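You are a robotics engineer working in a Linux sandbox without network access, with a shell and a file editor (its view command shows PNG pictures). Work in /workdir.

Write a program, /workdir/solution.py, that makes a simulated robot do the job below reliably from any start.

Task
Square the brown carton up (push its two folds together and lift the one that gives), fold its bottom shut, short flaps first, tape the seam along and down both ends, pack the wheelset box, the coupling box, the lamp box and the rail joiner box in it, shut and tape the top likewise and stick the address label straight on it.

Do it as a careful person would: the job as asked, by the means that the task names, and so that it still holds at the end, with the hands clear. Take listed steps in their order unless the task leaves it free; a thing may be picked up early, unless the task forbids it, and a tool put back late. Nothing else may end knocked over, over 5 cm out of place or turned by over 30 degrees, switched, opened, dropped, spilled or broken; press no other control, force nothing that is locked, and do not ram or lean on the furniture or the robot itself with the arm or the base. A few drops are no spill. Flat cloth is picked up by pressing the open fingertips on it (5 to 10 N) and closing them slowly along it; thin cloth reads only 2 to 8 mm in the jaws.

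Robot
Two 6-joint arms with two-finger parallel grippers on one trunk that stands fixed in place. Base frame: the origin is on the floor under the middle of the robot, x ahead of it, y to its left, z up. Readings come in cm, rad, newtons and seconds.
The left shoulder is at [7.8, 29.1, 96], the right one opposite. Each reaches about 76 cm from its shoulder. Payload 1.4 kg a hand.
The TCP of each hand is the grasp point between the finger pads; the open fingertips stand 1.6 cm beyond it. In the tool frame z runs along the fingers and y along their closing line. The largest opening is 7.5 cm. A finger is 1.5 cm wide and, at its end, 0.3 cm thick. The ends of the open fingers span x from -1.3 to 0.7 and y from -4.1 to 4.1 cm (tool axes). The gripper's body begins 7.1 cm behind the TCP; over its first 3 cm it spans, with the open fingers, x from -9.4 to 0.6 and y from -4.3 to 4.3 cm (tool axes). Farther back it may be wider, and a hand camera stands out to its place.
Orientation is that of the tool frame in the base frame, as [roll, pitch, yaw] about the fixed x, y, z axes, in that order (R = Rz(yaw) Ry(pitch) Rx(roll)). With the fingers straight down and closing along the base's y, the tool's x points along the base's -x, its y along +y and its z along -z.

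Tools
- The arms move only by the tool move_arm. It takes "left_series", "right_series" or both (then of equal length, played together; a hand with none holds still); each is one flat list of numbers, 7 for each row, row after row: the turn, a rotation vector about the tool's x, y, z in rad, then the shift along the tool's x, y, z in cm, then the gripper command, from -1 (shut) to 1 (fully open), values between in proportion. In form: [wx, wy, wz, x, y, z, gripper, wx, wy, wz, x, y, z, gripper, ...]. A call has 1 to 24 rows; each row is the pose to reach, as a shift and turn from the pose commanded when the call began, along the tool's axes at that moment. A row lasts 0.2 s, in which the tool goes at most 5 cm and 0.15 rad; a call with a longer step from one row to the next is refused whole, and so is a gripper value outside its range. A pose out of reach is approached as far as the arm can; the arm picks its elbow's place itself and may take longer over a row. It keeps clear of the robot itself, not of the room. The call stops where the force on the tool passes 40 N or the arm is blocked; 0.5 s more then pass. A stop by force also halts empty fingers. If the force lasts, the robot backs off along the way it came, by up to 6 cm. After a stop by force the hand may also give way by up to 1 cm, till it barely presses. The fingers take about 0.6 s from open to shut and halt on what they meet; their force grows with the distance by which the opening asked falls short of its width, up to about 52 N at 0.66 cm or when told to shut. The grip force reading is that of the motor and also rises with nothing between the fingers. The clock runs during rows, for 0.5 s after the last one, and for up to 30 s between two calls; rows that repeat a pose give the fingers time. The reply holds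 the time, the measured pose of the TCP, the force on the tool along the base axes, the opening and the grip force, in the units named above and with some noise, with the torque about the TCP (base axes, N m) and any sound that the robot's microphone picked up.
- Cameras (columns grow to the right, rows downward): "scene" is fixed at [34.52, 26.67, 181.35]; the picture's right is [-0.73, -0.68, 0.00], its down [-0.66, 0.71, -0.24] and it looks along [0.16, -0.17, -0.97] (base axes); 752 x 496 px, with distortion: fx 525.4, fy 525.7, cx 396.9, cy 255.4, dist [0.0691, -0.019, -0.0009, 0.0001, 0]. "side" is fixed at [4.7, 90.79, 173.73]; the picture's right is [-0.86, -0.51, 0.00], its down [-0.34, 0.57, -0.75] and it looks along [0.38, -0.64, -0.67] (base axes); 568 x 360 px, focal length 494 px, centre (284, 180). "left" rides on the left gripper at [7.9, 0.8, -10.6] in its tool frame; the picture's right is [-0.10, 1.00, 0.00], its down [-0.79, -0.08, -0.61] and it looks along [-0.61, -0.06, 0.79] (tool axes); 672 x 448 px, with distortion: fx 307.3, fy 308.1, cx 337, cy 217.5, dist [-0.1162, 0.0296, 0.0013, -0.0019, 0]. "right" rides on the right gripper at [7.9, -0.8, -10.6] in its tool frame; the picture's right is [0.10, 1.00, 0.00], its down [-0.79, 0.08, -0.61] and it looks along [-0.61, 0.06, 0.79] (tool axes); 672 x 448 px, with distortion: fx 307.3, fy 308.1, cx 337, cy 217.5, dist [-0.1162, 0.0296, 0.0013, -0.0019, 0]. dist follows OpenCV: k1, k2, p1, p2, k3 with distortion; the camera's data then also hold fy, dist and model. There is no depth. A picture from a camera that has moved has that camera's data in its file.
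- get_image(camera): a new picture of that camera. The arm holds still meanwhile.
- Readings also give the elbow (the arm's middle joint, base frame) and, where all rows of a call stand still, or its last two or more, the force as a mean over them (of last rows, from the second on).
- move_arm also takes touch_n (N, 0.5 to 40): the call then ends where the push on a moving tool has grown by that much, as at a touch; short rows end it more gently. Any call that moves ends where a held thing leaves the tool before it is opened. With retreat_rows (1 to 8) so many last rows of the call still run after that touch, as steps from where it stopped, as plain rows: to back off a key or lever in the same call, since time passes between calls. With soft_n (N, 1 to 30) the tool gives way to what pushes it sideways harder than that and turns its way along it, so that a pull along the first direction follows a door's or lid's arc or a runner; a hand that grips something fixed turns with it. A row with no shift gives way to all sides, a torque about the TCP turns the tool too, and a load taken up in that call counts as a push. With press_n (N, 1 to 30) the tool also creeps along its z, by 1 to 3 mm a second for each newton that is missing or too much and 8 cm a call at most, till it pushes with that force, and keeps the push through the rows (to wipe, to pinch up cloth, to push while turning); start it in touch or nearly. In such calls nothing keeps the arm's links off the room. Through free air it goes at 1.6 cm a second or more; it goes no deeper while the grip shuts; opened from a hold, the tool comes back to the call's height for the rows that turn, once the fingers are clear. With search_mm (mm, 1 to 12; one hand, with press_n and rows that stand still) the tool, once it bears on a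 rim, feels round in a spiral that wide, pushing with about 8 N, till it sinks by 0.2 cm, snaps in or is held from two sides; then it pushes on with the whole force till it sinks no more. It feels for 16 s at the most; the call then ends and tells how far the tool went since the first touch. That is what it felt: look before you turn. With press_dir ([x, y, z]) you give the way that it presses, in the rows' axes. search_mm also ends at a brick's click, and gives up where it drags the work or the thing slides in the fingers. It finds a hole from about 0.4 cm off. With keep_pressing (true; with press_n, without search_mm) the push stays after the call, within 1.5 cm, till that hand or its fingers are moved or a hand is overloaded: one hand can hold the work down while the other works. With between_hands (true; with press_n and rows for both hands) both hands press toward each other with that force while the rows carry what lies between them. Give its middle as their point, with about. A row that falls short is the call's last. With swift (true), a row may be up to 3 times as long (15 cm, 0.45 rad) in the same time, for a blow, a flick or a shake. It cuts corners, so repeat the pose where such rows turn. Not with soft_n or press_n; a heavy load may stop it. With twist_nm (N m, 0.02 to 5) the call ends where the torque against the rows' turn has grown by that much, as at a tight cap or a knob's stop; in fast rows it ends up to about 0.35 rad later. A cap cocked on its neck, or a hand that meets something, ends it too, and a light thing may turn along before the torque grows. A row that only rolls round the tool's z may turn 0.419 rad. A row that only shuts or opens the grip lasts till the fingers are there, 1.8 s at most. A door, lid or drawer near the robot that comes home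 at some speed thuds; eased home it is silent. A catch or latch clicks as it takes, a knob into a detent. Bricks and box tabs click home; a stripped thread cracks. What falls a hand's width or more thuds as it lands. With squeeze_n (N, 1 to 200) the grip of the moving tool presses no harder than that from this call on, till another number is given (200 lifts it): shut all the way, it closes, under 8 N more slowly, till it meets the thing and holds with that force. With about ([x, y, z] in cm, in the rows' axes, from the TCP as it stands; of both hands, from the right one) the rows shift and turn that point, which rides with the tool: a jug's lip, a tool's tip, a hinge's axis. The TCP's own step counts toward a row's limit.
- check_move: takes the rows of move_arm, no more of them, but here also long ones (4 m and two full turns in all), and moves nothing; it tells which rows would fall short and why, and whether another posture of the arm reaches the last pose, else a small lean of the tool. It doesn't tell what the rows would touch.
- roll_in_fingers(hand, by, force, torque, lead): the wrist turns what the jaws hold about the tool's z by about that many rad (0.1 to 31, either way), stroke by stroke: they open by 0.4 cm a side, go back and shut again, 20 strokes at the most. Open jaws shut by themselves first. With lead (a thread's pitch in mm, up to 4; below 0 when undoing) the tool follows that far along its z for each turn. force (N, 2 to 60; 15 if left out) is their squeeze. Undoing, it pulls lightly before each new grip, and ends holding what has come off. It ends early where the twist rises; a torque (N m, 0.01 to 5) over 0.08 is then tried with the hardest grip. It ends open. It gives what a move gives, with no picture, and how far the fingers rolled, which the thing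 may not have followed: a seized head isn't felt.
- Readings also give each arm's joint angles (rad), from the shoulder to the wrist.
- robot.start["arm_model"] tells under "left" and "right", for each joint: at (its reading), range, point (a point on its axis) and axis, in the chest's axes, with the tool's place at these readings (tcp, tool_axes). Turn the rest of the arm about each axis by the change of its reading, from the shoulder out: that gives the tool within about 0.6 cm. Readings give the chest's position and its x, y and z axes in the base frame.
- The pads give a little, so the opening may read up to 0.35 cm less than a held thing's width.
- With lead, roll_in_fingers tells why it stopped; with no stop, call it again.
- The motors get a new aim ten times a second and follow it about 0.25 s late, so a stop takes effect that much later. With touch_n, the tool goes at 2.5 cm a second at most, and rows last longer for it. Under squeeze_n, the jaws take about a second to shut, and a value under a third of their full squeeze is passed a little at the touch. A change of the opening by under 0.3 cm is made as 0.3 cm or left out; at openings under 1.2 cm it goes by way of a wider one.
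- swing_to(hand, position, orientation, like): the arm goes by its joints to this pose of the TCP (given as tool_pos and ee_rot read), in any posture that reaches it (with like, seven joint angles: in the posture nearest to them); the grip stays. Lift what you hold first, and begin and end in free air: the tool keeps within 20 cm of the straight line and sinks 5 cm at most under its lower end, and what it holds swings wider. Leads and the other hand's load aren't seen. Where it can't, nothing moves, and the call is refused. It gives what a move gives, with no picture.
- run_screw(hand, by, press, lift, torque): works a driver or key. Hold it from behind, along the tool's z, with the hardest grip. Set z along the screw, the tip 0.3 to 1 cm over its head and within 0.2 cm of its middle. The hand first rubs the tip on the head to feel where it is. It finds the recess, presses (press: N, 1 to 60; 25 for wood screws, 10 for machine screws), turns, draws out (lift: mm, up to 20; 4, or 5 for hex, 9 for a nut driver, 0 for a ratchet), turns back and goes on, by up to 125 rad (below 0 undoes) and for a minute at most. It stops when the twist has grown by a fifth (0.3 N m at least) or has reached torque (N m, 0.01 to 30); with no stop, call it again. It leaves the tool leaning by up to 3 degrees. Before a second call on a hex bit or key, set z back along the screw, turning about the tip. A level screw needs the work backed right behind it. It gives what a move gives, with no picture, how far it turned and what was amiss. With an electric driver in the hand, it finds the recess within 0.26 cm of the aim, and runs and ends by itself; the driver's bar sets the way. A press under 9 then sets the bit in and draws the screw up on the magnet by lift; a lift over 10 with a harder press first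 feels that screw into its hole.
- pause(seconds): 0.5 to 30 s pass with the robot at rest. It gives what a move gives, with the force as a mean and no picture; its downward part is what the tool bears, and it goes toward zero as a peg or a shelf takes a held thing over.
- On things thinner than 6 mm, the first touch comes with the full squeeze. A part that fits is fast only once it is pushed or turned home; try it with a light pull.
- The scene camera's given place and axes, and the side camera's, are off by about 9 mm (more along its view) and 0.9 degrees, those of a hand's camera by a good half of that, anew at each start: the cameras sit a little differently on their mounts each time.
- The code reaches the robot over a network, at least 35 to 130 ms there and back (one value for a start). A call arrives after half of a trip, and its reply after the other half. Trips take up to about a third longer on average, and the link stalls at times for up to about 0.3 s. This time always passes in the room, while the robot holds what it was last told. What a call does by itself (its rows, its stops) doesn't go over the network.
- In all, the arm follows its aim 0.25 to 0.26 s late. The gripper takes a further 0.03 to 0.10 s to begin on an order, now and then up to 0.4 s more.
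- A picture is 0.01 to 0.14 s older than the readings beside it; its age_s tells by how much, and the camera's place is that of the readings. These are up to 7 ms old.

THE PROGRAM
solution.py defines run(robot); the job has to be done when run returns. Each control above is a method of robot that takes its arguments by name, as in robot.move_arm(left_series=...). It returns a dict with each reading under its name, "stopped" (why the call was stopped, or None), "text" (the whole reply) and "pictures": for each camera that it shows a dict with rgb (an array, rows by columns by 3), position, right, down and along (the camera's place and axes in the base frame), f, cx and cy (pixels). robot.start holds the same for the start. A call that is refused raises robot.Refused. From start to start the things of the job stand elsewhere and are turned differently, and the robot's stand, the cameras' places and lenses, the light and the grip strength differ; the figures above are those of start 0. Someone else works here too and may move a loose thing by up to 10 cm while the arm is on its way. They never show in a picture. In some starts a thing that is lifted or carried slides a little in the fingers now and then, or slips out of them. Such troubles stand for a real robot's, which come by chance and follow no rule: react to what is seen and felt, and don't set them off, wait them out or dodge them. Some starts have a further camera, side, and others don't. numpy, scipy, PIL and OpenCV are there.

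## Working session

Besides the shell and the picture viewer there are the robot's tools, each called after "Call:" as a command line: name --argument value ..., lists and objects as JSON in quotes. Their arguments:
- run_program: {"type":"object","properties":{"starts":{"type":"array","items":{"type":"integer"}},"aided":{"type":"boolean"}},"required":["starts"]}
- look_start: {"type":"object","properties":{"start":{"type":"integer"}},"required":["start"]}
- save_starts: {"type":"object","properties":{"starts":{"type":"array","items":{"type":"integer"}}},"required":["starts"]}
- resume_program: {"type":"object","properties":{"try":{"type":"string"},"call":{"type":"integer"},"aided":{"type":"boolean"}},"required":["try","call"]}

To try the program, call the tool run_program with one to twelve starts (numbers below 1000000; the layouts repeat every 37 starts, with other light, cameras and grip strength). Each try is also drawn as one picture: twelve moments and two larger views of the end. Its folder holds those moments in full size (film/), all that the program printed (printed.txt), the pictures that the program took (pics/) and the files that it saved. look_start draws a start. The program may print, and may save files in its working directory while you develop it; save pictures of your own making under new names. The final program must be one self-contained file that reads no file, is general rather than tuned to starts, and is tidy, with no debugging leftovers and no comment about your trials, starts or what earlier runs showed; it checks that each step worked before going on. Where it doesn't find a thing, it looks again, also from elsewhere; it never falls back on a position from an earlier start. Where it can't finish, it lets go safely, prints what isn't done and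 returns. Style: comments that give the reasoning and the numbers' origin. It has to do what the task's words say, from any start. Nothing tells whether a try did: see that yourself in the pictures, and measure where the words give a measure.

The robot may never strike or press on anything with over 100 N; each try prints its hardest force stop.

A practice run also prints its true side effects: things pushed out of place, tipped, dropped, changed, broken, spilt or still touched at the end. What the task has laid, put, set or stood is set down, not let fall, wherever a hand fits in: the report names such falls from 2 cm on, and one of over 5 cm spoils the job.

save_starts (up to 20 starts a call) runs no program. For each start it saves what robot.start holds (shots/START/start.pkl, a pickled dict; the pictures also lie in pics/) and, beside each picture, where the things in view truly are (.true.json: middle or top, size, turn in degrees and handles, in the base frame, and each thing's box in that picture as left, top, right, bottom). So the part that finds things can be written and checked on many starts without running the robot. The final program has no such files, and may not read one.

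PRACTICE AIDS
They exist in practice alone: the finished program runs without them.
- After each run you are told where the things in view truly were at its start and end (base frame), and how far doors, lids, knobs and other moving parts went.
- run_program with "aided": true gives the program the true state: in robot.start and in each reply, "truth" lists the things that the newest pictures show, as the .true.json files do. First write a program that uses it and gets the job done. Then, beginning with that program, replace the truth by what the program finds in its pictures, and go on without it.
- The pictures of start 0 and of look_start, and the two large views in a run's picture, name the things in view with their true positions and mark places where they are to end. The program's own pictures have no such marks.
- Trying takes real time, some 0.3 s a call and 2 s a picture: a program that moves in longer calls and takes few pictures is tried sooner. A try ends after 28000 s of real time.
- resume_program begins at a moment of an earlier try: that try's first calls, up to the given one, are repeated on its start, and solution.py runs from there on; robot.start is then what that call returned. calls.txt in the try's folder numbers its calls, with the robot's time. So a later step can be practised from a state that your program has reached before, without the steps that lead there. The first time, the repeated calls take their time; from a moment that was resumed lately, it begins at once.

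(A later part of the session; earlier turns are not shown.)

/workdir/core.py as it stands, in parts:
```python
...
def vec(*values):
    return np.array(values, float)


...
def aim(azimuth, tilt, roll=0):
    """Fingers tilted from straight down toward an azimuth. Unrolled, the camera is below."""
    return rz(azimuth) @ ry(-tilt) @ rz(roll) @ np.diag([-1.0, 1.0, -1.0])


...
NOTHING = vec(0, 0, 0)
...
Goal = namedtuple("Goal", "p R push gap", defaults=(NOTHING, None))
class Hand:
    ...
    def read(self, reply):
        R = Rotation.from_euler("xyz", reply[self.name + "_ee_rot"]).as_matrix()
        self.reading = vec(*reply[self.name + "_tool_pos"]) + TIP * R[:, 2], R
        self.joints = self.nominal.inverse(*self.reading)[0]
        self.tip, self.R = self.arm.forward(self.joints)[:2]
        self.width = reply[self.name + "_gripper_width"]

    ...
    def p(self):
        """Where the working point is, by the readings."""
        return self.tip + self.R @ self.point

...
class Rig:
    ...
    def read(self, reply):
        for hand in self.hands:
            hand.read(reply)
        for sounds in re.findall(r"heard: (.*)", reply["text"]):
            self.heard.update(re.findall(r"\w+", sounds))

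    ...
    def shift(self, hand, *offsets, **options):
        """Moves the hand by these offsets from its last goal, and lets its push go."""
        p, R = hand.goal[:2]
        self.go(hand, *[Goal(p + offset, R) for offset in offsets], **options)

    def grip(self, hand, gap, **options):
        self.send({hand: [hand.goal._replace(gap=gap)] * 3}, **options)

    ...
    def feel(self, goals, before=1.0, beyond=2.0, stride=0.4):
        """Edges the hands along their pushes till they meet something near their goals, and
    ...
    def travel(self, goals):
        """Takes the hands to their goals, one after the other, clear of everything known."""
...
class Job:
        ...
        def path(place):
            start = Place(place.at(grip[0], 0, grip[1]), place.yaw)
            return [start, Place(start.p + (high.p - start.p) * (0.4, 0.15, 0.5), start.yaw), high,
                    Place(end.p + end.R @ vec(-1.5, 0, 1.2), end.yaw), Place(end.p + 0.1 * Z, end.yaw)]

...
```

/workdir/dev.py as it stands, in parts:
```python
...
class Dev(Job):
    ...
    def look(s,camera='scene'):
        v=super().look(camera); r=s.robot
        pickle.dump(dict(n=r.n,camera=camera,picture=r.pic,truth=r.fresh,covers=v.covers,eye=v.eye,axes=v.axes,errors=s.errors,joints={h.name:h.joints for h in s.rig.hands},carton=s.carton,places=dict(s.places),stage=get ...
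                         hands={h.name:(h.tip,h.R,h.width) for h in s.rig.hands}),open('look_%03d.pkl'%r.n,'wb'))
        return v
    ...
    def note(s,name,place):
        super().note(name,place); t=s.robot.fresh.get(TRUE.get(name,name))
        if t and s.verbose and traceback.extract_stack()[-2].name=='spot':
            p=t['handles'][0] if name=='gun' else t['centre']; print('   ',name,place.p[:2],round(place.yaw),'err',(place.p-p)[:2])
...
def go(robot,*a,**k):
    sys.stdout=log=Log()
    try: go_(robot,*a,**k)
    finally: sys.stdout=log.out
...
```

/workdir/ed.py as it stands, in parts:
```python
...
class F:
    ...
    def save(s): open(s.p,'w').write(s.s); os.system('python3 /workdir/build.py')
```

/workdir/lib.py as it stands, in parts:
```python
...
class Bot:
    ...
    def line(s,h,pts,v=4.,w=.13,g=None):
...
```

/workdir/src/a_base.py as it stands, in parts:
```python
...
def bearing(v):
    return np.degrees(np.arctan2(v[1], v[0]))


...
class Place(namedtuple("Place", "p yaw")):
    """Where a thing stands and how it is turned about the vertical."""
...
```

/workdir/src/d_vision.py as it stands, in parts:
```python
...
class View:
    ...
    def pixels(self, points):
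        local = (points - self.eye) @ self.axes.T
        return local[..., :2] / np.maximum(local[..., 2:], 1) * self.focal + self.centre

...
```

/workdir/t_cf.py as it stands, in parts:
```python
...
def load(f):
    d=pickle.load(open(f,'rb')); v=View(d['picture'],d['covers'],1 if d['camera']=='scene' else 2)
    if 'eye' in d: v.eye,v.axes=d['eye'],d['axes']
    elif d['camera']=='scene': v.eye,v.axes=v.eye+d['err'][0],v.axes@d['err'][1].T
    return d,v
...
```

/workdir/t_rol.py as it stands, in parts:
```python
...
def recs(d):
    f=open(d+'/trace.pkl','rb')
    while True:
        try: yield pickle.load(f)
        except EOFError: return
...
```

```bash
cd /workdir && grep -l "held thing left" runs/*/log.txt runs/*/printed.txt 2>/dev/null | sort -u | tr '\n' ' '; echo; cat t_rol.py | head -20; cat t_path.py; cat t_cf.py; cat ckl.py; cat fake.py | head -70
```

```text
runs/073_start31/printed.txt runs/075_start31/printed.txt runs/077_start12/printed.txt runs/079_start5/printed.txt runs/081_start12/log.txt runs/081_start12/printed.txt runs/082_start25/log.txt runs/082_start25/printed.txt runs/082_start5/log.txt runs/082_start5/printed.txt runs/083_start14/log.txt runs/083_start14/printed.txt runs/083_start24/log.txt runs/083_start24/printed.txt 
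"where the roller truly was, against the true seam"
import sys,glob; from dev import *
def recs(d):
    f=open(d+'/trace.pkl','rb')
    while True:
        try: yield pickle.load(f)
        except EOFError: return
if __name__=='__main__':
 for d in sorted(sum([glob.glob('runs/'+a+'*') for a in sys.argv[1:]],[])):
    out=[]
    for r in recs(d):
        by=r['by'].split(':')[0]; h=r['hands']['l']; c=r['carton']
        if by not in('tack','lay_strip','down_left_end') or h['goal'] is None or length(h['goal'].push)<5: continue
        t=true_carton(r['T'],c); g=r['T'].get('red tape gun')
        if not t: continue
        P=t[0].place; s='%s%d(%.1f'%(by[0],r['heard'].get('rip',0),P.local(h['p'])[0])
        if g:
            a,b=P.local(vec(*g['handles'][0])),P.local(vec(*g['centre'])); s+=' T%.1f'%(a+(b-a)*2.4)[0]
        out.append(s+')')
    print(d[5:],*out)
from ckl import *
j=ck('083_start14',6); rig=j.rig; L=j.left
def put(h,goal):
    h.joints=h.joints_for(goal)[0]; h.tip,h.R=h.arm.forward(h.joints)[:2]; h.goal=goal
gun=j.gun_park; print(gun, j.carton.place)
del rig.obstacles['gun']; L.take('gun',GUN_BALLS,None,GUN_WEIGHT); L.gap=0; L.width=2.2; put(L,working_grasp(gun,6)); L.work_with(ROLLER)
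j.note_carton(j.carton._replace(near=90,far=90,left=90,right=90)); top=SHUT+1.25
def show(goal):
    r=rig.routes({L:goal},2.5)[L]
    for g in r[::3]+r[-1:]: print('roller',g.p,'tip',g.p-g.R@L.point,'nose',g.R[:,0].round(1),'z',g.R[:,2].round(1),np.degrees(L.joints_for(g)[0]).round())
    print(len(r)); put(L,goal)
show(j.roller(3,top+3.5,38))
put(L,j.roller(20,top+4,20)); show(j.roller(-14,top+1,15))
put(L,j.roller(20,top+4,20)); L.work_with(NOTHING); show(working_grasp(gun,5))
"carton fits on saved looks: t_cf.py glob..."
import sys,glob,pickle; from dev import *
from PIL import Image,ImageDraw
def load(f):
    d=pickle.load(open(f,'rb')); v=View(d['picture'],d['covers'],1 if d['camera']=='scene' else 2)
    if 'eye' in d: v.eye,v.axes=d['eye'],d['axes']
    elif d['camera']=='scene': v.eye,v.axes=v.eye+d['err'][0],v.axes@d['err'][1].T
    return d,v
def draw(v,cs,out='v/m.png',k=3,crop=None):
    im=Image.fromarray(v.rgb).resize((v.rgb.shape[1]*k,v.rgb.shape[0]*k),Image.LANCZOS); D=ImageDraw.Draw(im); U=[]
    for (sh,pl),col in zip(cs,('red','lime','cyan')):
        p=np.vstack(sh.points); p=p[~hidden(p,pl.local(v.eye),sh.blocks)]
        for u in (v.pixels(p@pl.R.T+pl.p)+.5)*k: D.ellipse([*(u-1),*(u+1)],fill=col); U.append(u)
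    U=np.array(U); im=im.crop([*(U.min(0)-60),*(U.max(0)+60)])
    if out: im.save(out)
    return im
if __name__=='__main__':
  d,v=load('runs/073_start31/look_215.pkl'); c=d['carton']; t=true_carton(d['truth'],c)[0]
  for taped in (False,True):
    c=c._replace(taped=taped); f,s=c.fit(v,(),3,10); print(taped,brief(f),s,v.polish(c.shape(),t.place))
  draw(v,[(c.shape(),f.place),(c.shape(),t.place)])
"load the checkpoint of a try at a step"
import os,glob,re; from dev import *
def ck(run,k):
    n=int(re.search(r'\[%d\] call (\d+)'%k,open(f'runs/{run}/log.txt').read())[1]); t=float(re.search(r'\[%d\] call \d+ t(\d+)'%k,open(f'runs/{run}/log.txt').read())[1])
    for f in sorted(glob.glob('ck/*.pkl'),key=os.path.getmtime)[::-1]:
        if abs(float(f[3:].split('_')[0])*5-t)<1:
            k0,n0,d=pickle.load(open(f,'rb'))
            if (k0,n0)==(k,n): j=Job.__new__(Job); j.__dict__.update(d); return j
"""Dry run: ideal arms, truth for sight, no contacts. Finds reach and route troubles."""
import sys, time, core, util, traceback, warnings; warnings.simplefilter("ignore")
from core import *
np.set_printoptions(precision=1,suppress=True,linewidth=200)
class Fake:
    def __init__(s,st): s.start=st; s.r=dict(st); s.n=0; s.rows=0; s.worst=(9,)
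    def pause(s,seconds): return s.r
    def move_arm(s,**kw):
        s.n+=1; r=s.r; r['text']='heard: rip, rip, rip, rip, rip, snap'; r['stopped']=None
        who=[f.name for f in traceback.extract_stack() if f.name not in('send','move','go','move_arm','<module>','shift')][-1]
        for h,side in(('left',1),('right',-1)):
            if h+'_series' not in kw: continue
            rows=np.reshape(kw[h+'_series'],(-1,7)); p0=vec(*r[h+'_tool_pos']); R0=Rotation.from_euler('xyz',r[h+'_ee_rot']).as_matrix(); s.rows+=len(rows)
            assert length(np.diff(rows[:,3:6],axis=0,prepend=0)).max()<5
            for w in rows:
                p,R=p0+R0@w[3:6],R0@turn(w[:3]); q,m=Arm(side).inverse(p+1.6*R[:,2],R)
                k=np.minimum(q-LOWEST,HIGHEST-q)
                s.worst=min(s.worst,(round(float(m),2),h[0],'D' if k.min()>m+1e-6 else 'J%d'%(k.argmin()+1),who))
                if rig:
                    hd=rig[0].left if side>0 else rig[0].right; mid,rad=Arm(side).bulk(q,3.75*(w[6]+1))
                    if 'trunk' in rig[0].obstacles: s.body=min(s.body,(round(float((distances(mid,rig[0].obstacles['trunk'])-rad[:,None]).min()),1),h[0],who))
            r[h+'_tool_pos']=p; r[h+'_ee_rot']=Rotation.from_matrix(R).as_euler('xyz'); r[h+'_gripper_width']=3.75*(w[6]+1)
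        B=[Arm(sd).bulk(Arm(sd).inverse(vec(*r[h+'_tool_pos'])+1.6*(R:=Rotation.from_euler('xyz',r[h+'_ee_rot']).as_matrix())[:,2],R)[0],r[h+'_gripper_width']) for h,sd in(('left',1),('right',-1))]
        s.arms=min(s.arms,(round(float((length(B[0][0][:,None]-B[1][0])-B[0][1][:,None]-B[1][1]).min()),1),who))
        return r
rig=[]
class Dry(Job):
    def look(s,camera='scene'): return View(s.robot.start['pictures']['scene'])
    def calibrate(s,scene):
        for poses in SHOWING: s.rig.travel({hand: Goal(vec(x, y, 93), aim(azimuth, 68, 90 * hand.side), gap=0) for hand, (x, y, azimuth) in zip(s.rig.hands, poses)})
        for poses in LOOKING: s.rig.travel({hand: Goal(vec(*pose[:3]), aim(*pose[3:]), gap=WIDE) for hand, pose in zip(s.rig.hands, poses)})
    def spot(s,view,name,guesses,reach,swing):
        if name in s.places: return True
        shape=s.shape(name); s.note(name,max((view.find(shape,g,reach,swing) for g in guesses),key=lambda f:f[1])[0]); return True
    def search(s,name): s.rest()
    def reach_for(s,name,goals_of,camera): s.rig.travel(goals_of(s.places[name])); s.what=name; return s.places[name]
    def see_carton(s,*a): s.rest()
    def approach(s,goals_of): s.rig.travel(goals_of(s.carton.place)); s.what='flap'; return s.carton.place
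def feel(s,goals,**k): s.move({h:[g] for h,g in goals.items()}); return 0
Rig.feel=feel; g0=Rig.grip; c0=Rig.choose
def grip(s,hand,gap,**k):
    g0(s,hand,gap,**k)
    if gap==0: hand.width=BOXES[job.what][1][1] if job.what in BOXES else 2.2 if job.what=='gun' else .27
def choose(s,hand,styles,goals_of,without=()):
    st=c0(s,hand,styles,goals_of,without); e=s.ease(hand,goals_of(st),without)
    if e<.5 and not any(f.name=='<lambda>' for f in traceback.extract_stack()[-5:-1]): notes.append('%s:%s ease %.1f'%(traceback.extract_stack()[-2].name,hand.name[0],e))
    return st
Carton.mended=lambda s,v:s; Rig.grip=grip; Rig.choose=choose
core.Hand.command_for=lambda s,goal:(goal.p-goal.R@s.point,goal.R)
for n in map(int,sys.argv[1:]):
    r=Fake(util.load(n)); job=Dry(r); t0=time.time(); notes=[]; rig[:]=[job.rig]
    for k,(name,step) in enumerate(job.steps()):
        r.worst=r.body=r.arms=(9,)
        try: step()
        except Snag as e: notes.append(f'FAIL {name}: {e} {[f.name+str(f.lineno) for f in traceback.extract_tb(e.__traceback__)[1:4]]}'); break
        if r.worst[0]<.03: notes.append(f'[{k}]{r.worst}')
        if r.body[0]<.5: notes.append(f'[{k}]body{r.body}')
        if r.arms[0]<2: notes.append(f'[{k}]arms{r.arms}')
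    print(n,'calls',r.n,'rows',r.rows,'%.0fs'%(time.time()-t0),*notes,flush=True)
```

```bash
cd /workdir && for d in runs/084_start*; do echo $d $(grep "## dropped" $d/log.txt) ; done; grep "## gun" runs/084_start13/log.txt runs/084_start15/log.txt runs/084_start2/log.txt; ls runs/084_start13 runs/084_start13/pics | tail -50 | tr '\n' ' '
```

```text
runs/084_start0 ## dropped at roller [ 55.9 60.9 102.5] nose [-0.2 0.9 -0.4]
runs/084_start11 ## dropped at roller [ 43.9 8.9 112.6] nose [ 0.3 -0.1 -1. ]
runs/084_start13 ## dropped at roller [40.7 0.5 98.9] nose [-0.1 -0.2 -1. ]
runs/084_start15 ## dropped at roller [ 59.5 38.5 115.4] nose [-0.2 -0.1 -1. ]
runs/084_start17 ## dropped at roller [ 57.7 45.2 104.5] nose [-0.4 0.3 -0.8]
runs/084_start18 ## dropped at roller [55. 49.8 97.7] nose [-0.6 0.5 -0.6]
runs/084_start2 ## dropped at roller [50. 46.6 94.2] nose [-0.3 0.4 -0.9]
runs/084_start23 ## dropped at roller [51.4 51.2 92.3] nose [-0.6 0.8 -0.3]
runs/084_start26 ## dropped at roller [ 50.9 21.9 102.4] nose [-0. -0.3 -1. ]
runs/084_start4 ## dropped at roller [55.7 34.5 99.2] nose [-0.1 0.1 -1. ]
runs/084_start6 ## dropped at roller [ 46.8 16.8 101.4] nose [-0.3 -0.6 -0.8]
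runs/084_start8 ## dropped at roller [ 55.3 22.5 107. ] nose [ 0.1 -0. -1. ]
runs/084_start13/log.txt:## gun {'name': 'red tape gun', 'centre': [37.5, -9.4, 90.1], 'size': [30.7, 12.5, 5.8], 'yaw': -126.0, 'tilt': 90, 'foot_top_z': [74.5, 105.7], 'handles': [[40.4, -5.4, 98.2]]}
runs/084_start15/log.txt:## gun {'name': 'red tape gun', 'centre': [54.0, 30.0, 88.5], 'size': [30.7, 12.5, 5.8], 'yaw': 72.0, 'tilt': 90, 'foot_top_z': [73.8, 103.2], 'handles': [[52.2, 24.3, 95.9]]}
runs/084_start2/log.txt:## gun {'name': 'red tape gun', 'centre': [59.5, 27.0, 84.9], 'size': [30.7, 12.5, 5.8], 'yaw': 128.0, 'tilt': 90, 'foot_top_z': [73.6, 96.3], 'handles': [[65.3, 19.6, 83.2]]}
100_scene.json 100_scene.png 118_scene.json 118_scene.png 122_scene.json 122_scene.png 129_scene.json 129_scene.png 132_scene.json 132_scene.png 139_scene.json 139_scene.png 142_scene.json 142_scene.png 150_scene.json 150_scene.png 154_scene.json 154_scene.png 167_scene.json 167_scene.png 170_scene.json 170_scene.png 186_scene.json 186_scene.png 188_scene.json 188_scene.png 199_scene.json 199_scene.png 202_left.json 202_left.png 207_scene.json 207_scene.png 209_scene.json 209_scene.png 210_left.json 210_left.png 232_scene.json 232_scene.png 234_scene.json 234_scene.png 240_scene.json 240_scene.png 241_left.json 241_left.png 249_scene.json 249_scene.png 250_left.json 250_left.png 252_scene.json 252_scene.png 
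```

```bash
cd /workdir && cat > t_slip.py <<'EOF'
from t_rol import *
for d in ['077_start12','079_start5','081_start12','082_start25','082_start5','083_start14','083_start24']:
    f='runs/'+d+('/log.txt' if os.path.exists('runs/'+d+'/log.txt') else '/printed.txt')
    L=open(f).read().split('\n'); st=''
    for l in L:
        if l.startswith('['): st=l
        if 'held thing left' in l and '!!' in l:
            n=int(l.split()[1]); 
            try:
                R=list(recs('runs/'+d)); i=next(i for i,r in enumerate(R) if r['n']>=n); r=R[i]
                g=next((q['T']['red tape gun'] for q in R[i+1:] if 'red tape gun' in q['T'] and q['T']['red tape gun']!=r['T'].get('red tape gun')),None)
                print(d,st[:4],n,r['by'],'p',r['hands']['l']['p'],'nose',r['hands']['l']['R'][:,0],'| prev',R[i-1]['by'],'->',g and (g['handles'],g['centre'],g['yaw'],g['tilt']))
            except Exception as e: print(d,st,l[:100],e)
EOF
python3 t_slip.py; python3 - <<'EOF'
import glob
from PIL import Image
ims=[]
for n in (0,2,4,6,8,11,13,15,17,18,23,26):
    f=sorted(glob.glob(f'/workdir/runs/084_start{n}/pics/*_scene.png'))[-1]
    ims.append(Image.open(f).crop((120,40,620,440)))
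M=Image.new('RGB',(500*4,400*3))
for i,im in enumerate(ims): M.paste(im,(i%4*500,i//4*400))
M.save('/workdir/v/m.png')
EOF
```

```text
077_start12 [6]  215 down_left_end:1751 p [ 57.7  31.  102. ] nose [-0.1 -0.3 -0.9] | prev down_left_end:1750 -> ([[75.1, 17.2, 82.9]], [72.7, 26.4, 82.9], 94.0, 0)
079_start5  159 travel:512 p [ 46.7  22.5 100.6] nose [ 0.3  1.  -0. ] | prev travel:512 -> None
081_start12 [9]  313 travel:531 p [48.9 -2.3 93.9] nose [-0.4 -0.8  0.3] | prev grasp_box:2010 -> ([[49.5, 50.1, 82.9]], [45.1, 58.6, 82.9], 107.0, 0)
082_start25 [6]  272 travel:536 p [58.8 41.1 99.9] nose [ 0.  -0.2 -1. ] | prev tack:1942 -> ([[75.1, 23.8, 82.9]], [70.9, 32.3, 82.9], 106.0, 0)
082_start5 [6]  199 down_left_end:1963 p [ 53.4  32.6 102.9] nose [-0.1 -0.3 -0.9] | prev down_left_end:1962 -> ([[45.6, 28.1, 96.8]], [49.8, 30.6, 88.7], 31.0, 90)
083_start14 [6]  178 take_gun:1478 p [44.9 54.7 87. ] nose [-0.1  1.   0. ] | prev grasp_gun:1432 -> ([[45.3, 49.6, 82.9]], [42.4, 58.6, 82.9], 98.0, 0)
083_start14 [6]  246 travel:542 p [57.  50.9 97.5] nose [-0.2  1.  -0.2] | prev lay_strip:2008 -> None
083_start24 [6]  183 travel:542 p [36.6 68.9 92.5] nose [-0.6  0.8 -0.2] | prev tack:1956 -> ([[46.8, 47.9, 82.9]], [41.2, 55.5, 82.9], 116.0, 0)
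```

View /workdir/v/m.png

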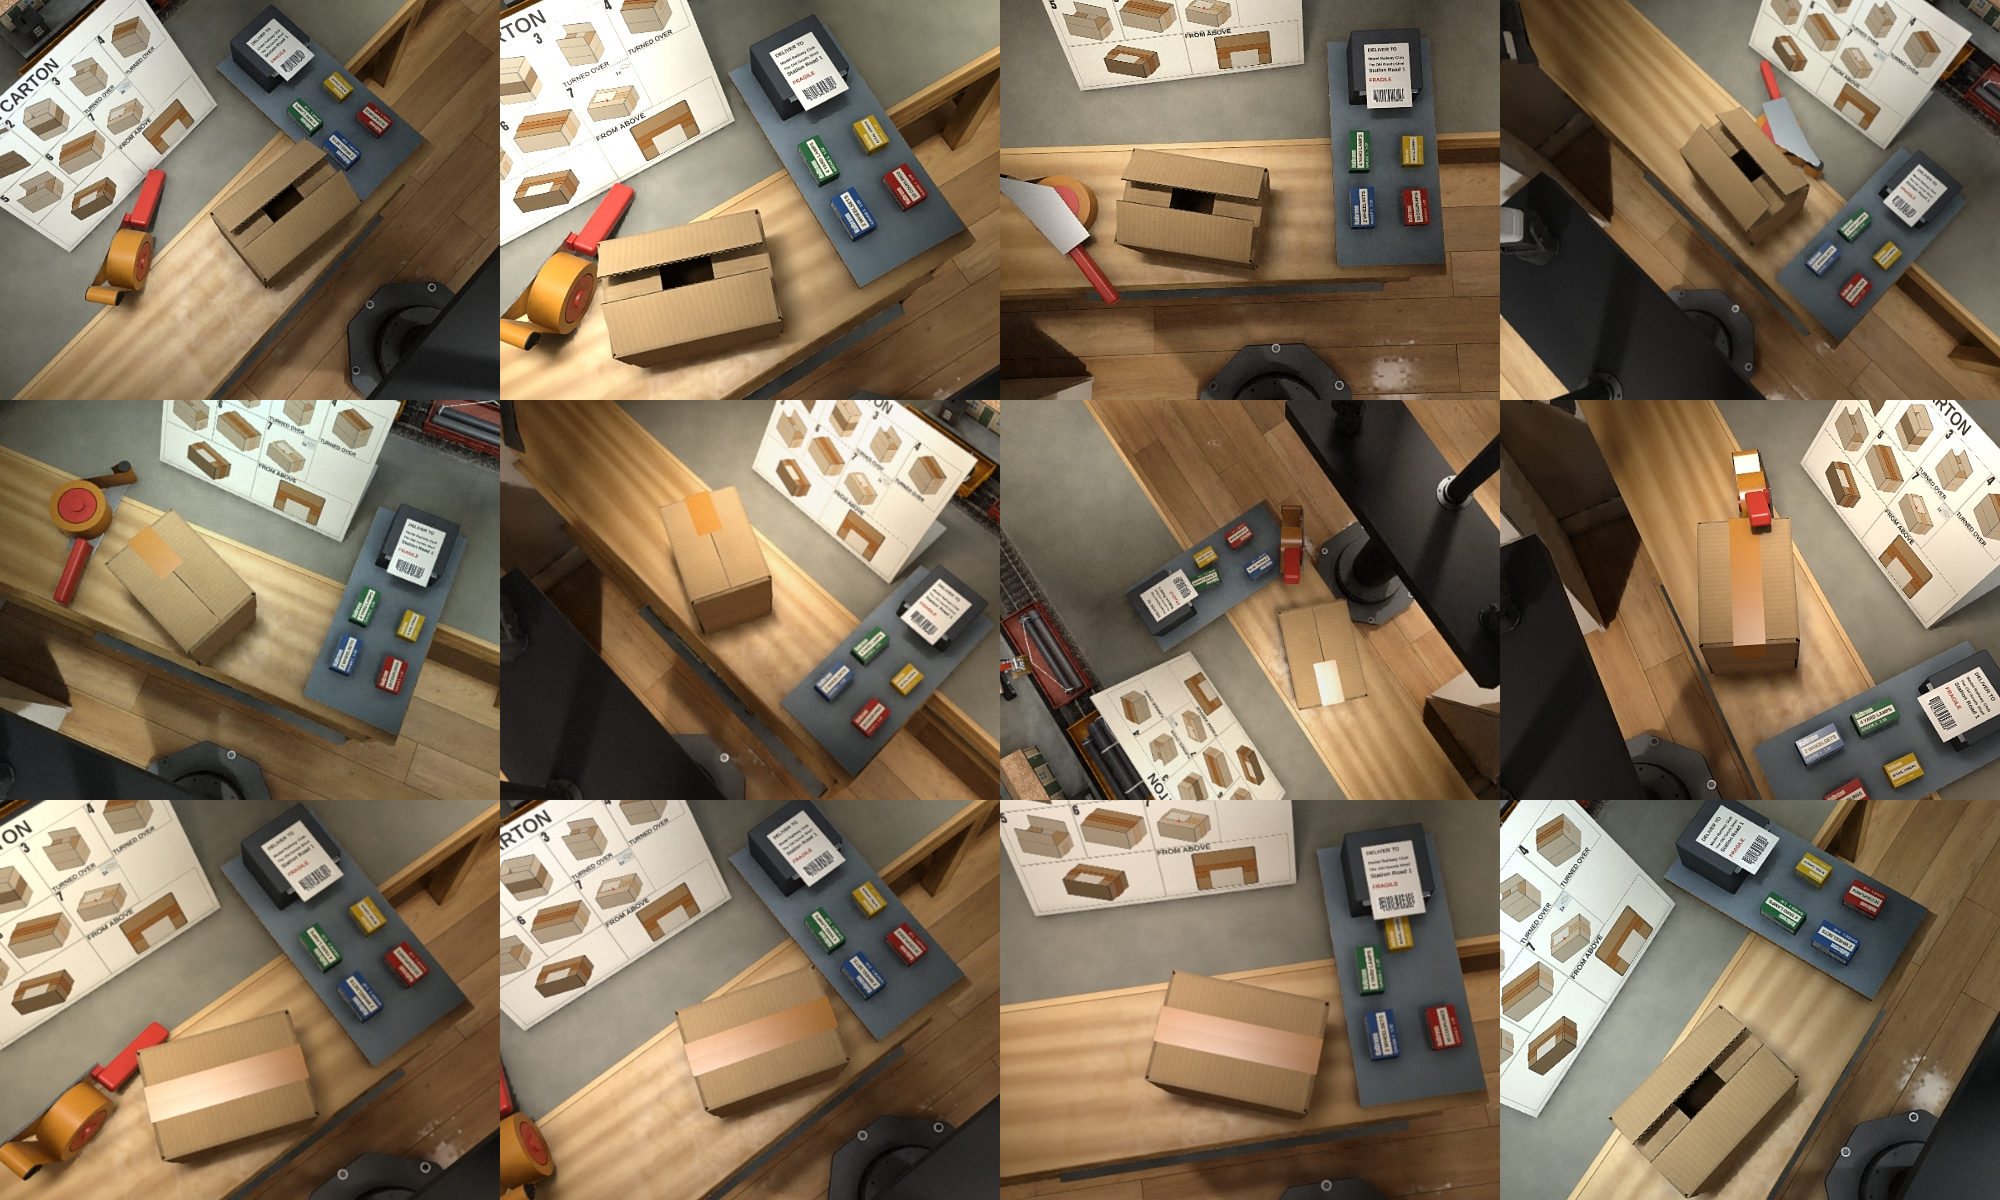

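```bash
cd /workdir && python3 - <<'EOF'
import glob
from PIL import Image
fs=[]
for n in (13,17): fs+=sorted(glob.glob(f'runs/084_start{n}/pics/*_left.png'))[-4:]
print(fs)
ims=[Image.open(f) for f in fs]
M=Image.new('RGB',(672*3,448*3))
for i,im in enumerate(ims): M.paste(im,(i%3*672,i//3*448))
f=sorted(glob.glob(f'runs/084_start17/pics/*_scene.png'))[-1]
M.paste(Image.open(f).crop((120,230,344,430)).resize((500,448),Image.LANCZOS),(1344,896))
M.save('/workdir/v/m.png')
EOF
```

```text
['runs/084_start13/pics/202_left.png', 'runs/084_start13/pics/210_left.png', 'runs/084_start13/pics/241_left.png', 'runs/084_start13/pics/250_left.png', 'runs/084_start17/pics/210_left.png', 'runs/084_start17/pics/239_left.png', 'runs/084_start17/pics/263_left.png', 'runs/084_start17/pics/273_left.png']
```

View /workdir/v/m.png

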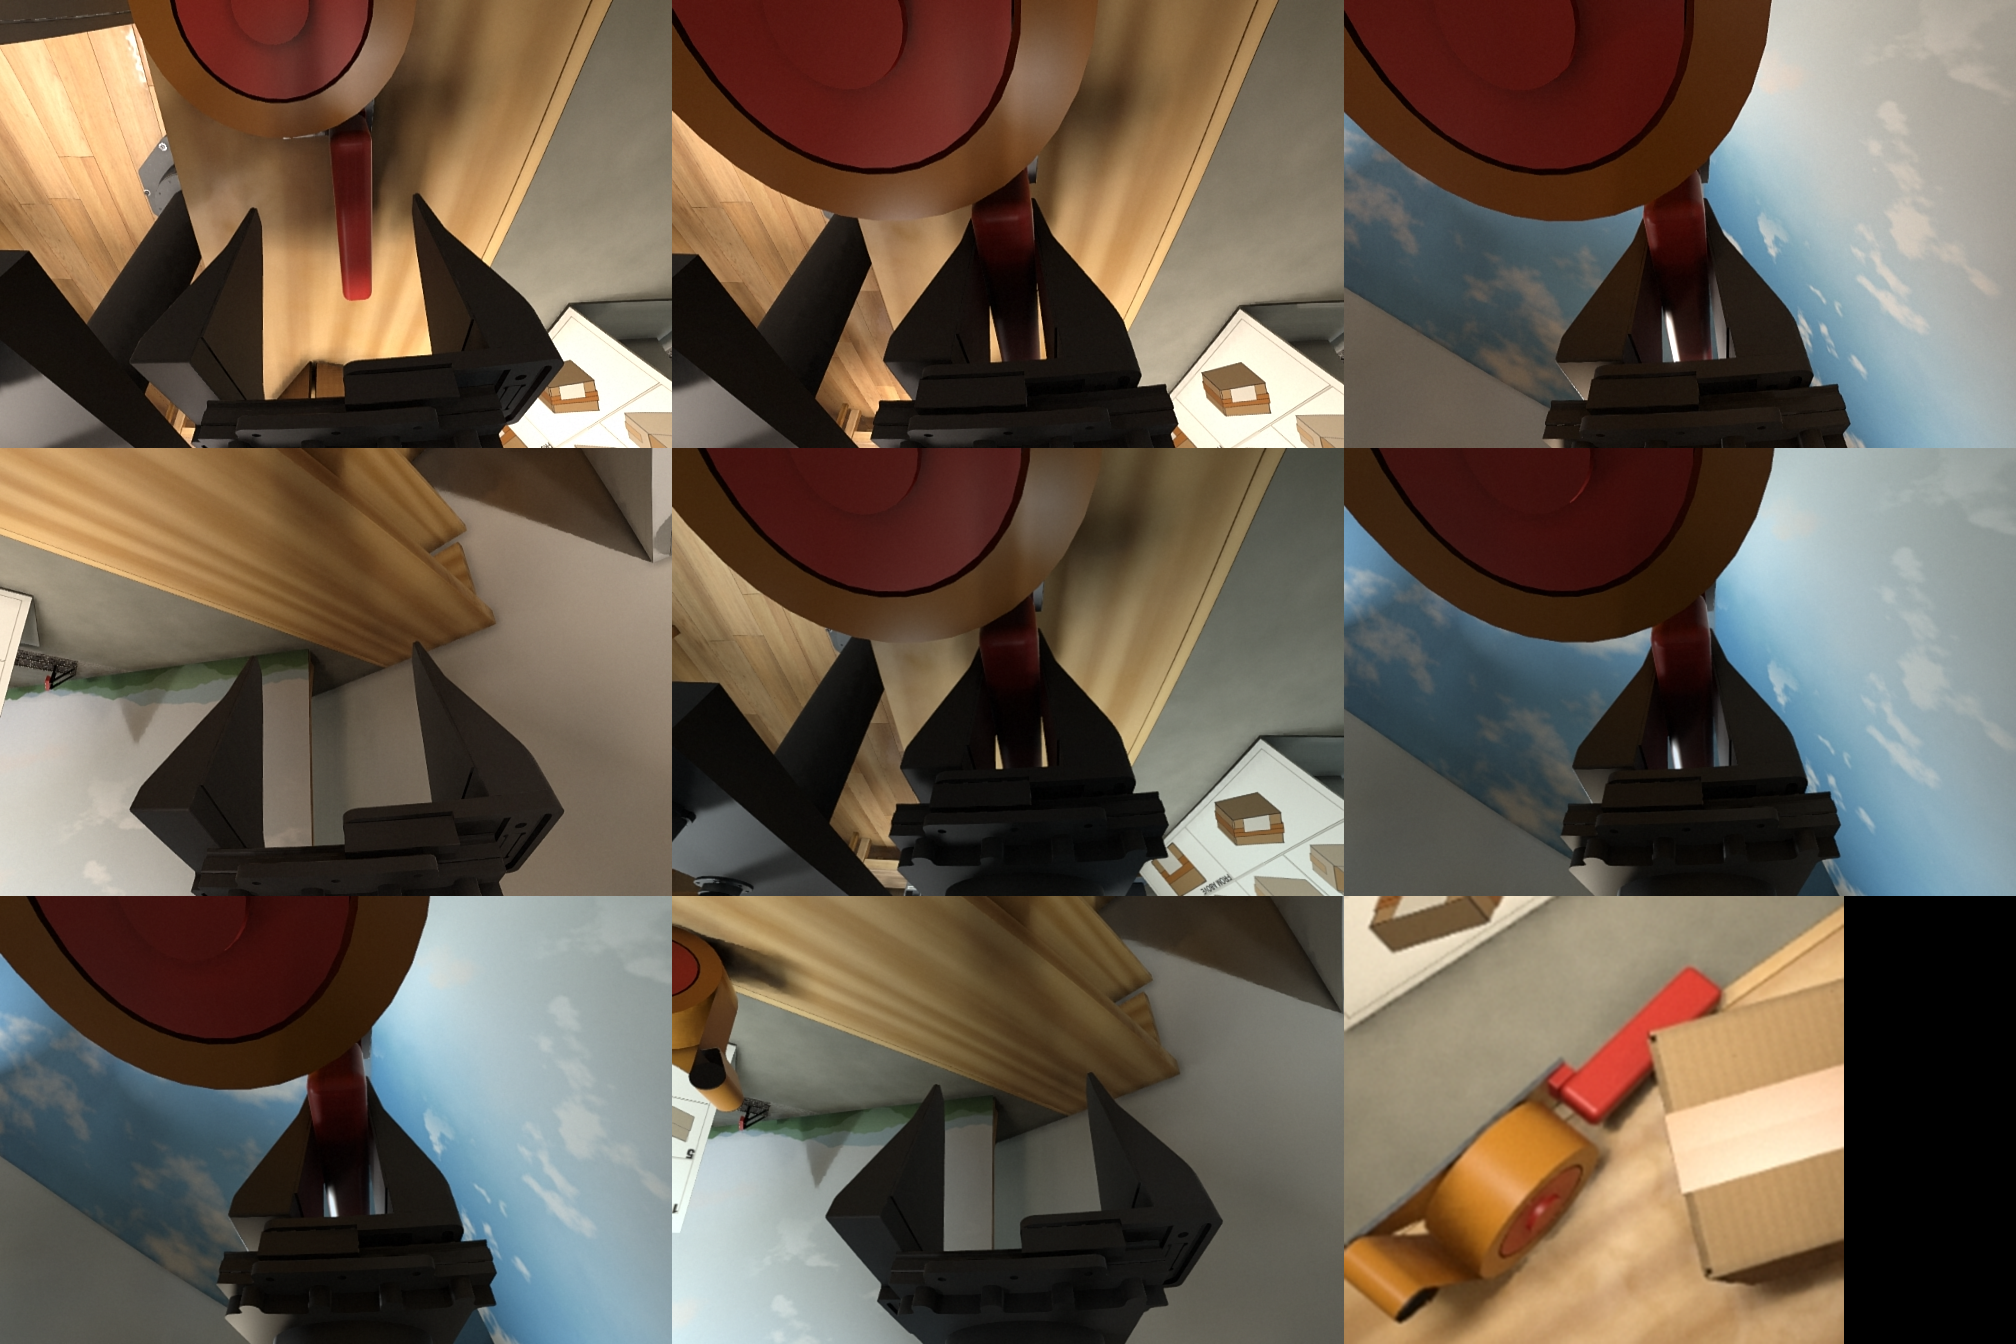

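```bash
cd /workdir && grep -h "^\[7\]" runs/084_start*/log.txt | tr '\n' ';'; for n in 0 2 4 6 8 11 13 15 17 18 23 26; do echo -n "$n:"; grep "^\[7\]" runs/084_start$n/log.txt | cut -d' ' -f3 | tr '\n' ' '; done; cat > x7.py <<'EOF'
"hub drag experiment"
from x6 import *
class Hub(Drop):
    def gun(s):
        s.look('scene'); s.look('left'); g=s.robot.T['red tape gun']; p=Place(vec(*g['handles'][0][:2],80),g['yaw']); print('## gun',p.p,p.yaw,g['tilt'],'hub',p.at(13,2.45,5.5)); return p
    def recover(s):
        rig,L=s.rig,s.left; g=s.gun(); s.note('gun',g)
        for mode,force in(('pinch',6),('rub',10),('rub',18),('pinch',8)):
            hub=g.at(13,2.45,5.5); az=bearing(hub-L.arm.turret); R=aim(az,40)
            at=lambda d,up,f=0,gap=None:Goal(hub+d+up*Z-0.7*R[:,0],R,-f*Z,gap)
            rig.travel({L:at(0,4,0,5.5)})
            off=rig.feel({L:at(0,0,force)}); print('## felt',off)
            hub=hub-off*Z
            if mode=='pinch':
                rig.grip(L,0,squeeze_n=200); print('## width',L.width,'z',L.p[2]); s.look('left')
            d=-Y*5 if force in(6,10) else Y*5
            rig.go(L,at(d,0,force if mode=='rub' else 1),step=.8); print('## width',L.width,'F',s.robot.last['left_ft_force'],'miss',L.p-L.goal.p)
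            s.look('left'); rig.grip(L,5.5); rig.shift(L,NOTHING,5*Z); g2=s.gun(); print('##',mode,force,'asked',d,'got',g2.at(13,2.45,0)-g.at(13,2.45,0),'turn',g2.yaw-g.yaw); g=g2; s.note('gun',g)
EOF
cat > solution.py <<'EOF'
import sys; sys.path.insert(0,'/workdir')
import dev,x7
def run(robot): dev.go(robot,x7.Hub)
EOF
```

```text
[7] call 243 t594 recover;[7] call 259 t608 recover;[7] call 222 t514 recover;[7] call 248 t566 recover;[7] call 243 t558 recover;[7] call 248 t571 recover;[7] call 193 t478 recover;[7] call 248 t569 recover;[7] call 215 t518 recover;[7] call 196 t486 recover;[7] call 192 t472 recover;[7] call 243 t565 recover;0:243 2:193 4:196 6:192 8:243 11:259 13:222 15:248 17:243 18:248 23:248 26:215 
```

Call:
resume_program --try "084_start8" --call 243 --aided true

```text
start 8: the program ran to its end; ended at 622 s after 58 calls; force stops 0; side effects: none; picture: runs/085_start8/film.png
truly, at the start (base frame, cm): brown carton middle [50.4, 17.5, 80.2], turned -97.0 degrees; wheelset box middle [50.0, -17.7, 83.1], turned 0.0 degrees; brown carton inside top [46.5, 18.0, 87.6], turned -97.0 degrees; coupling box middle [49.9, -27.1, 82.6], turned 2.0 degrees; lamp box middle [60.3, -17.7, 82.8], turned -2.0 degrees; rail joiner box middle [60.0, -27.1, 82.7], turned -2.0 degrees; address label middle [72.0, -22.5, 88.9], turned -90.0 degrees; brown carton back bottom flap middle [40.3, 4.2, 81.1], turned to 0.0 degrees (shut 90.0, open 0.0); brown carton right bottom flap middle [40.3, 0.9, 80.4], turned to -0.0 degrees (shut 90.0, open 0.0); brown carton front bottom flap middle [42.2, 18.5, 80.2], turned to 0.0 degrees (shut 90.0, open 0.0); brown carton left bottom flap middle [43.0, 21.7, 80.8], turned to 0.0 degrees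 (shut 90.0, open 0.0); brown carton back wall middle [48.5, 3.1, 81.1], turned to 178.0 degrees (shut 90.0, open 0.0); brown carton right wall middle [48.1, -0.1, 80.4], turned to 2.0 degrees (shut 90.0, open 0.0); brown carton left wall middle [50.8, 20.7, 80.8], turned to 2.0 degrees (shut 90.0, open 0.0); brown carton back top flap middle [56.7, 2.0, 81.1], turned to 0.0 degrees (shut 90.0, open 0.0); brown carton right top flap middle [55.9, -1.2, 80.4], turned to -0.0 degrees (shut 90.0, open 0.0)
truly, at the end (base frame, cm): brown carton middle [41.7, 16.7, 91.9], turned -114.0 degrees; wheelset box middle [50.0, -17.7, 83.1], turned 0.0 degrees; brown carton inside top [48.5, 13.7, 95.9], turned -114.0 degrees; coupling box middle [49.9, -27.1, 82.6], turned 2.0 degrees; lamp box middle [60.3, -17.7, 82.8], turned -2.0 degrees; rail joiner box middle [60.0, -27.1, 82.7], turned -2.0 degrees; address label middle [72.0, -22.5, 88.9], turned -90.0 degrees; red tape gun middle [54.7, 39.6, 82.9], turned -1.0 degrees; brown carton left wall middle [52.8, 23.5, 91.9], turned to 89.9 degrees (shut 90.0, open 0.0); brown carton left top flap middle [52.8, 23.5, 84.0], turned to 0.0 degrees (shut 90.0, open 0.0); brown carton left bottom flap middle [51.3, 20.1, 96.1], turned to 90.0 degrees (shut 90.0, open 0.0); brown carton front bottom flap middle [45.1, 15.2, 96.4], turned to 90.3 degrees (shut 90.0, open 0.0); brown carton back bottom flap middle [51.9, 12.2, 96.4], turned to 90.3 degrees (shut 90.0, open 0.0); brown carton front top flap middle [41.7, 16.7, 83.6], turned to 0.5 degrees (shut 90.0, open 0.0); brown carton back wall middle [55.3, 10.7, 91.9], turned to 90.1 degrees (shut 90.0, open 0.0); brown carton back top flap middle [55.3, 10.8, 83.6], turned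 to 1.2 degrees (shut 90.0, open 0.0)
truly, parts that move: brown carton back bottom flap turns from 90 (shut) to 0 (open) degrees: 0 at the start, -0.5 to 90.4 on the way, 90.3 at the end; brown carton right bottom flap turns from 90 (shut) to 0 (open) degrees: -0 at the start, -1.5 to 135.6 on the way, 90 at the end; brown carton front bottom flap turns from 90 (shut) to 0 (open) degrees: 0 at the start, -0.3 to 90.4 on the way, 90.3 at the end; brown carton left bottom flap turns from 90 (shut) to 0 (open) degrees: 0 at the start, -0.6 to 136.2 on the way, 90 at the end; brown carton back wall turns from 90 (shut) to 0 (open) degrees: 178 at the start, 45 to 178 on the way, 90.1 at the end; brown carton right wall turns from 90 (shut) to 0 (open) degrees: 2 at the start, 2 to 135 on the way, 89.9 at the end; brown carton left wall turns from 90 (shut) to 0 (open) degrees: 2 at the start, 2 to 135 on the way, 89.9 at the end; brown carton back top flap turns from 90 (shut) to 0 (open) degrees: 0 at the start, 0 to 2.3 on the way, 1.2 at the end
[7] ## gun [44.1 37.2 80. ] 7.0 0 hub [56.7 41.2 85.5]
[7] ## felt 0.2859943534691922
[7] ## width 2.7 z 85.59309408500907
[7] ## width 2.7 F [2.0, 0.8, 2.3] miss [0.2 0.5 0.1]
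[7] ## gun [44.4 32.6 80. ] 7.0 0 hub [57.  36.6 85.5]
[7] ## pinch 6 asked [-0. -5. -0.] got [ 0.3 -4.6  0. ] turn 0.0
[7] ## felt 0.3452767341261165
[7] ## width 5.47 F [-0.6, 4.3, 13.0] miss [ 0.1  1.  -0.2]
[7] ## gun [44.8 29.2 80. ] 5.0 0 hub [57.5 32.8 85.5]
[7] ## rub 10 asked [-0. -5. -0.] got [ 0.5 -3.8  0. ] turn -2.0
[7] ## felt 0.3397403787131026
[7] ## width 5.51 F [1.3, -7.3, 21.6] miss [-0.6 -3.1 -0.7]
[7] ## gun [45.2 32.8 80. ] 4.0 0 hub [58.  36.2 85.5]
[7] ## rub 18 asked [0. 5. 0.] got [0.5 3.4 0. ] turn -1.0
[7] ## felt 0.34471909622718044
[7] ## width 2.74 z 85.49236740512558
[7] ## width 2.7 F [-2.9, -2.9, 1.5] miss [ 0.1 -0.4  0.2]
[7] ## gun [45.3 38.  80. ] -1.0 0 hub [58.3 40.2 85.5]
[7] ## pinch 8 asked [0. 5. 0.] got [0.3 4.1 0. ] turn -5.0
[7] end call 301 t 621.2 real 59 s
```

```bash
cd /workdir
cat util.py | head -40; python3 - <<'EOF'
import sys,glob; sys.path.insert(0,'/workdir')
from t_cf import *
# rectify the upside-down gun at plate height, and a flat one at hub height
def rect(v,pl,z,flip=1):
    xs,ys=np.meshgrid(np.arange(-9,27,.04),np.arange(10,-8,-.04))
    P=np.stack([xs,ys*flip,0*xs+z],-1)@pl.R.T+pl.p; uv=v.pixels(P).astype(np.float32)
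    im=cv2.remap(v.rgb,uv[...,0],uv[...,1],cv2.INTER_CUBIC)
    for x in range(-5,27,5): cv2.line(im,(int((x+9)/.04),0),(int((x+9)/.04),449),(0,255,255),1)
    for y in (-5,0,5): cv2.line(im,(0,int((10-y)/.04)),(899,int((10-y)/.04)),(0,255,255),1)
    return im
ims=[]
for n,z,flip in((4,5.6,-1),(6,5.6,-1),(8,5.5,1),(8,.3,1)):
    d,v=load(sorted(glob.glob(f'runs/084_start{n}/look_*.pkl'))[-1]); g=d['truth']['red tape gun']; print(g)
    ims.append(rect(v,Place(vec(*g['handles'][0][:2],80),g['yaw']),z,flip))
Image.fromarray(np.vstack([np.hstack(ims[:2]),np.hstack(ims[2:])])).save('v/m.png')
EOF
```

```text
import numpy as np, cv2, json, glob, pickle
from PIL import Image
def load(s): return pickle.load(open(f'/workdir/shots/{s}/start.pkl','rb'))
def truth(s):
    T={}
    for f in glob.glob(f'/workdir/shots/{s}/pics/*.true.json'):
        for t in json.load(open(f))['things']: T[t['name']]=t
    return T
def loadpic(path):
    p=json.load(open(path.replace('.png','.json')))
    p={k:(np.array(v) if isinstance(v,list) else v) for k,v in p.items()}
    p['rgb']=np.array(Image.open(path).convert('RGB'))
    return p
def project(p,X):
    X=np.asarray(X,float)
    d=X-p['position']
    z=d@p['along']; x=d@p['right']/z; y=d@p['down']/z
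    k=p.get('dist')
    if k is not None:
        r2=x*x+y*y; g=1+k[0]*r2+k[1]*r2*r2+k[4]*r2**3
        x,y=x*g+2*k[2]*x*y+k[3]*(r2+2*x*x), y*g+k[2]*(r2+2*y*y)+2*k[3]*x*y
    return np.stack([p['f']*x+p['cx'],p.get('fy',p['f'])*y+p['cy']],-1)
def ray(p,uv):
    uv=np.asarray(uv,float)
    xd=(uv[...,0]-p['cx'])/p['f']; yd=(uv[...,1]-p['cy'])/p.get('fy',p['f'])
    x,y=xd,yd
    k=p.get('dist')
    if k is not None:
        for _ in range(20):
            r2=x*x+y*y; g=1+k[0]*r2+k[1]*r2*r2+k[4]*r2**3
            x,y=(xd-2*k[2]*x*y-k[3]*(r2+2*x*x))/g,(yd-k[2]*(r2+2*y*y)-2*k[3]*x*y)/g
    return x[...,None]*p['right']+y[...,None]*p['down']+p['along']
def onz(p,uv,z):
    r=ray(p,uv); return p['position']+r*((z-p['position'][2])/r[...,2])[...,None]
def top(p,z,x0=25,x1=90,y0=-45,y1=70,s=10,grid=True):
    xs=x1-np.arange(int((x1-x0)*s))/s; ys=y1-np.arange(int((y1-y0)*s))/s
    X=np.stack(list(np.meshgrid(xs,ys,indexing='ij'))+[np.full((len(xs),len(ys)),z)],-1)
    uv=project(p,X).astype(np.float32)
    im=cv2.remap(p['rgb'],uv[...,0],uv[...,1],cv2.INTER_CUBIC)
    if grid:
{'name': 'red tape gun', 'centre': [48.5, 33.8, 82.7], 'size': [30.7, 12.5, 5.8], 'yaw': 36.0, 'tilt': 175, 'foot_top_z': [78.4, 87.0], 'handles': [[39.9, 29.7, 81.9]]}Traceback (most recent call last):
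  File "<stdin>", line 13, in <module>
KeyError: 'red tape gun'
```

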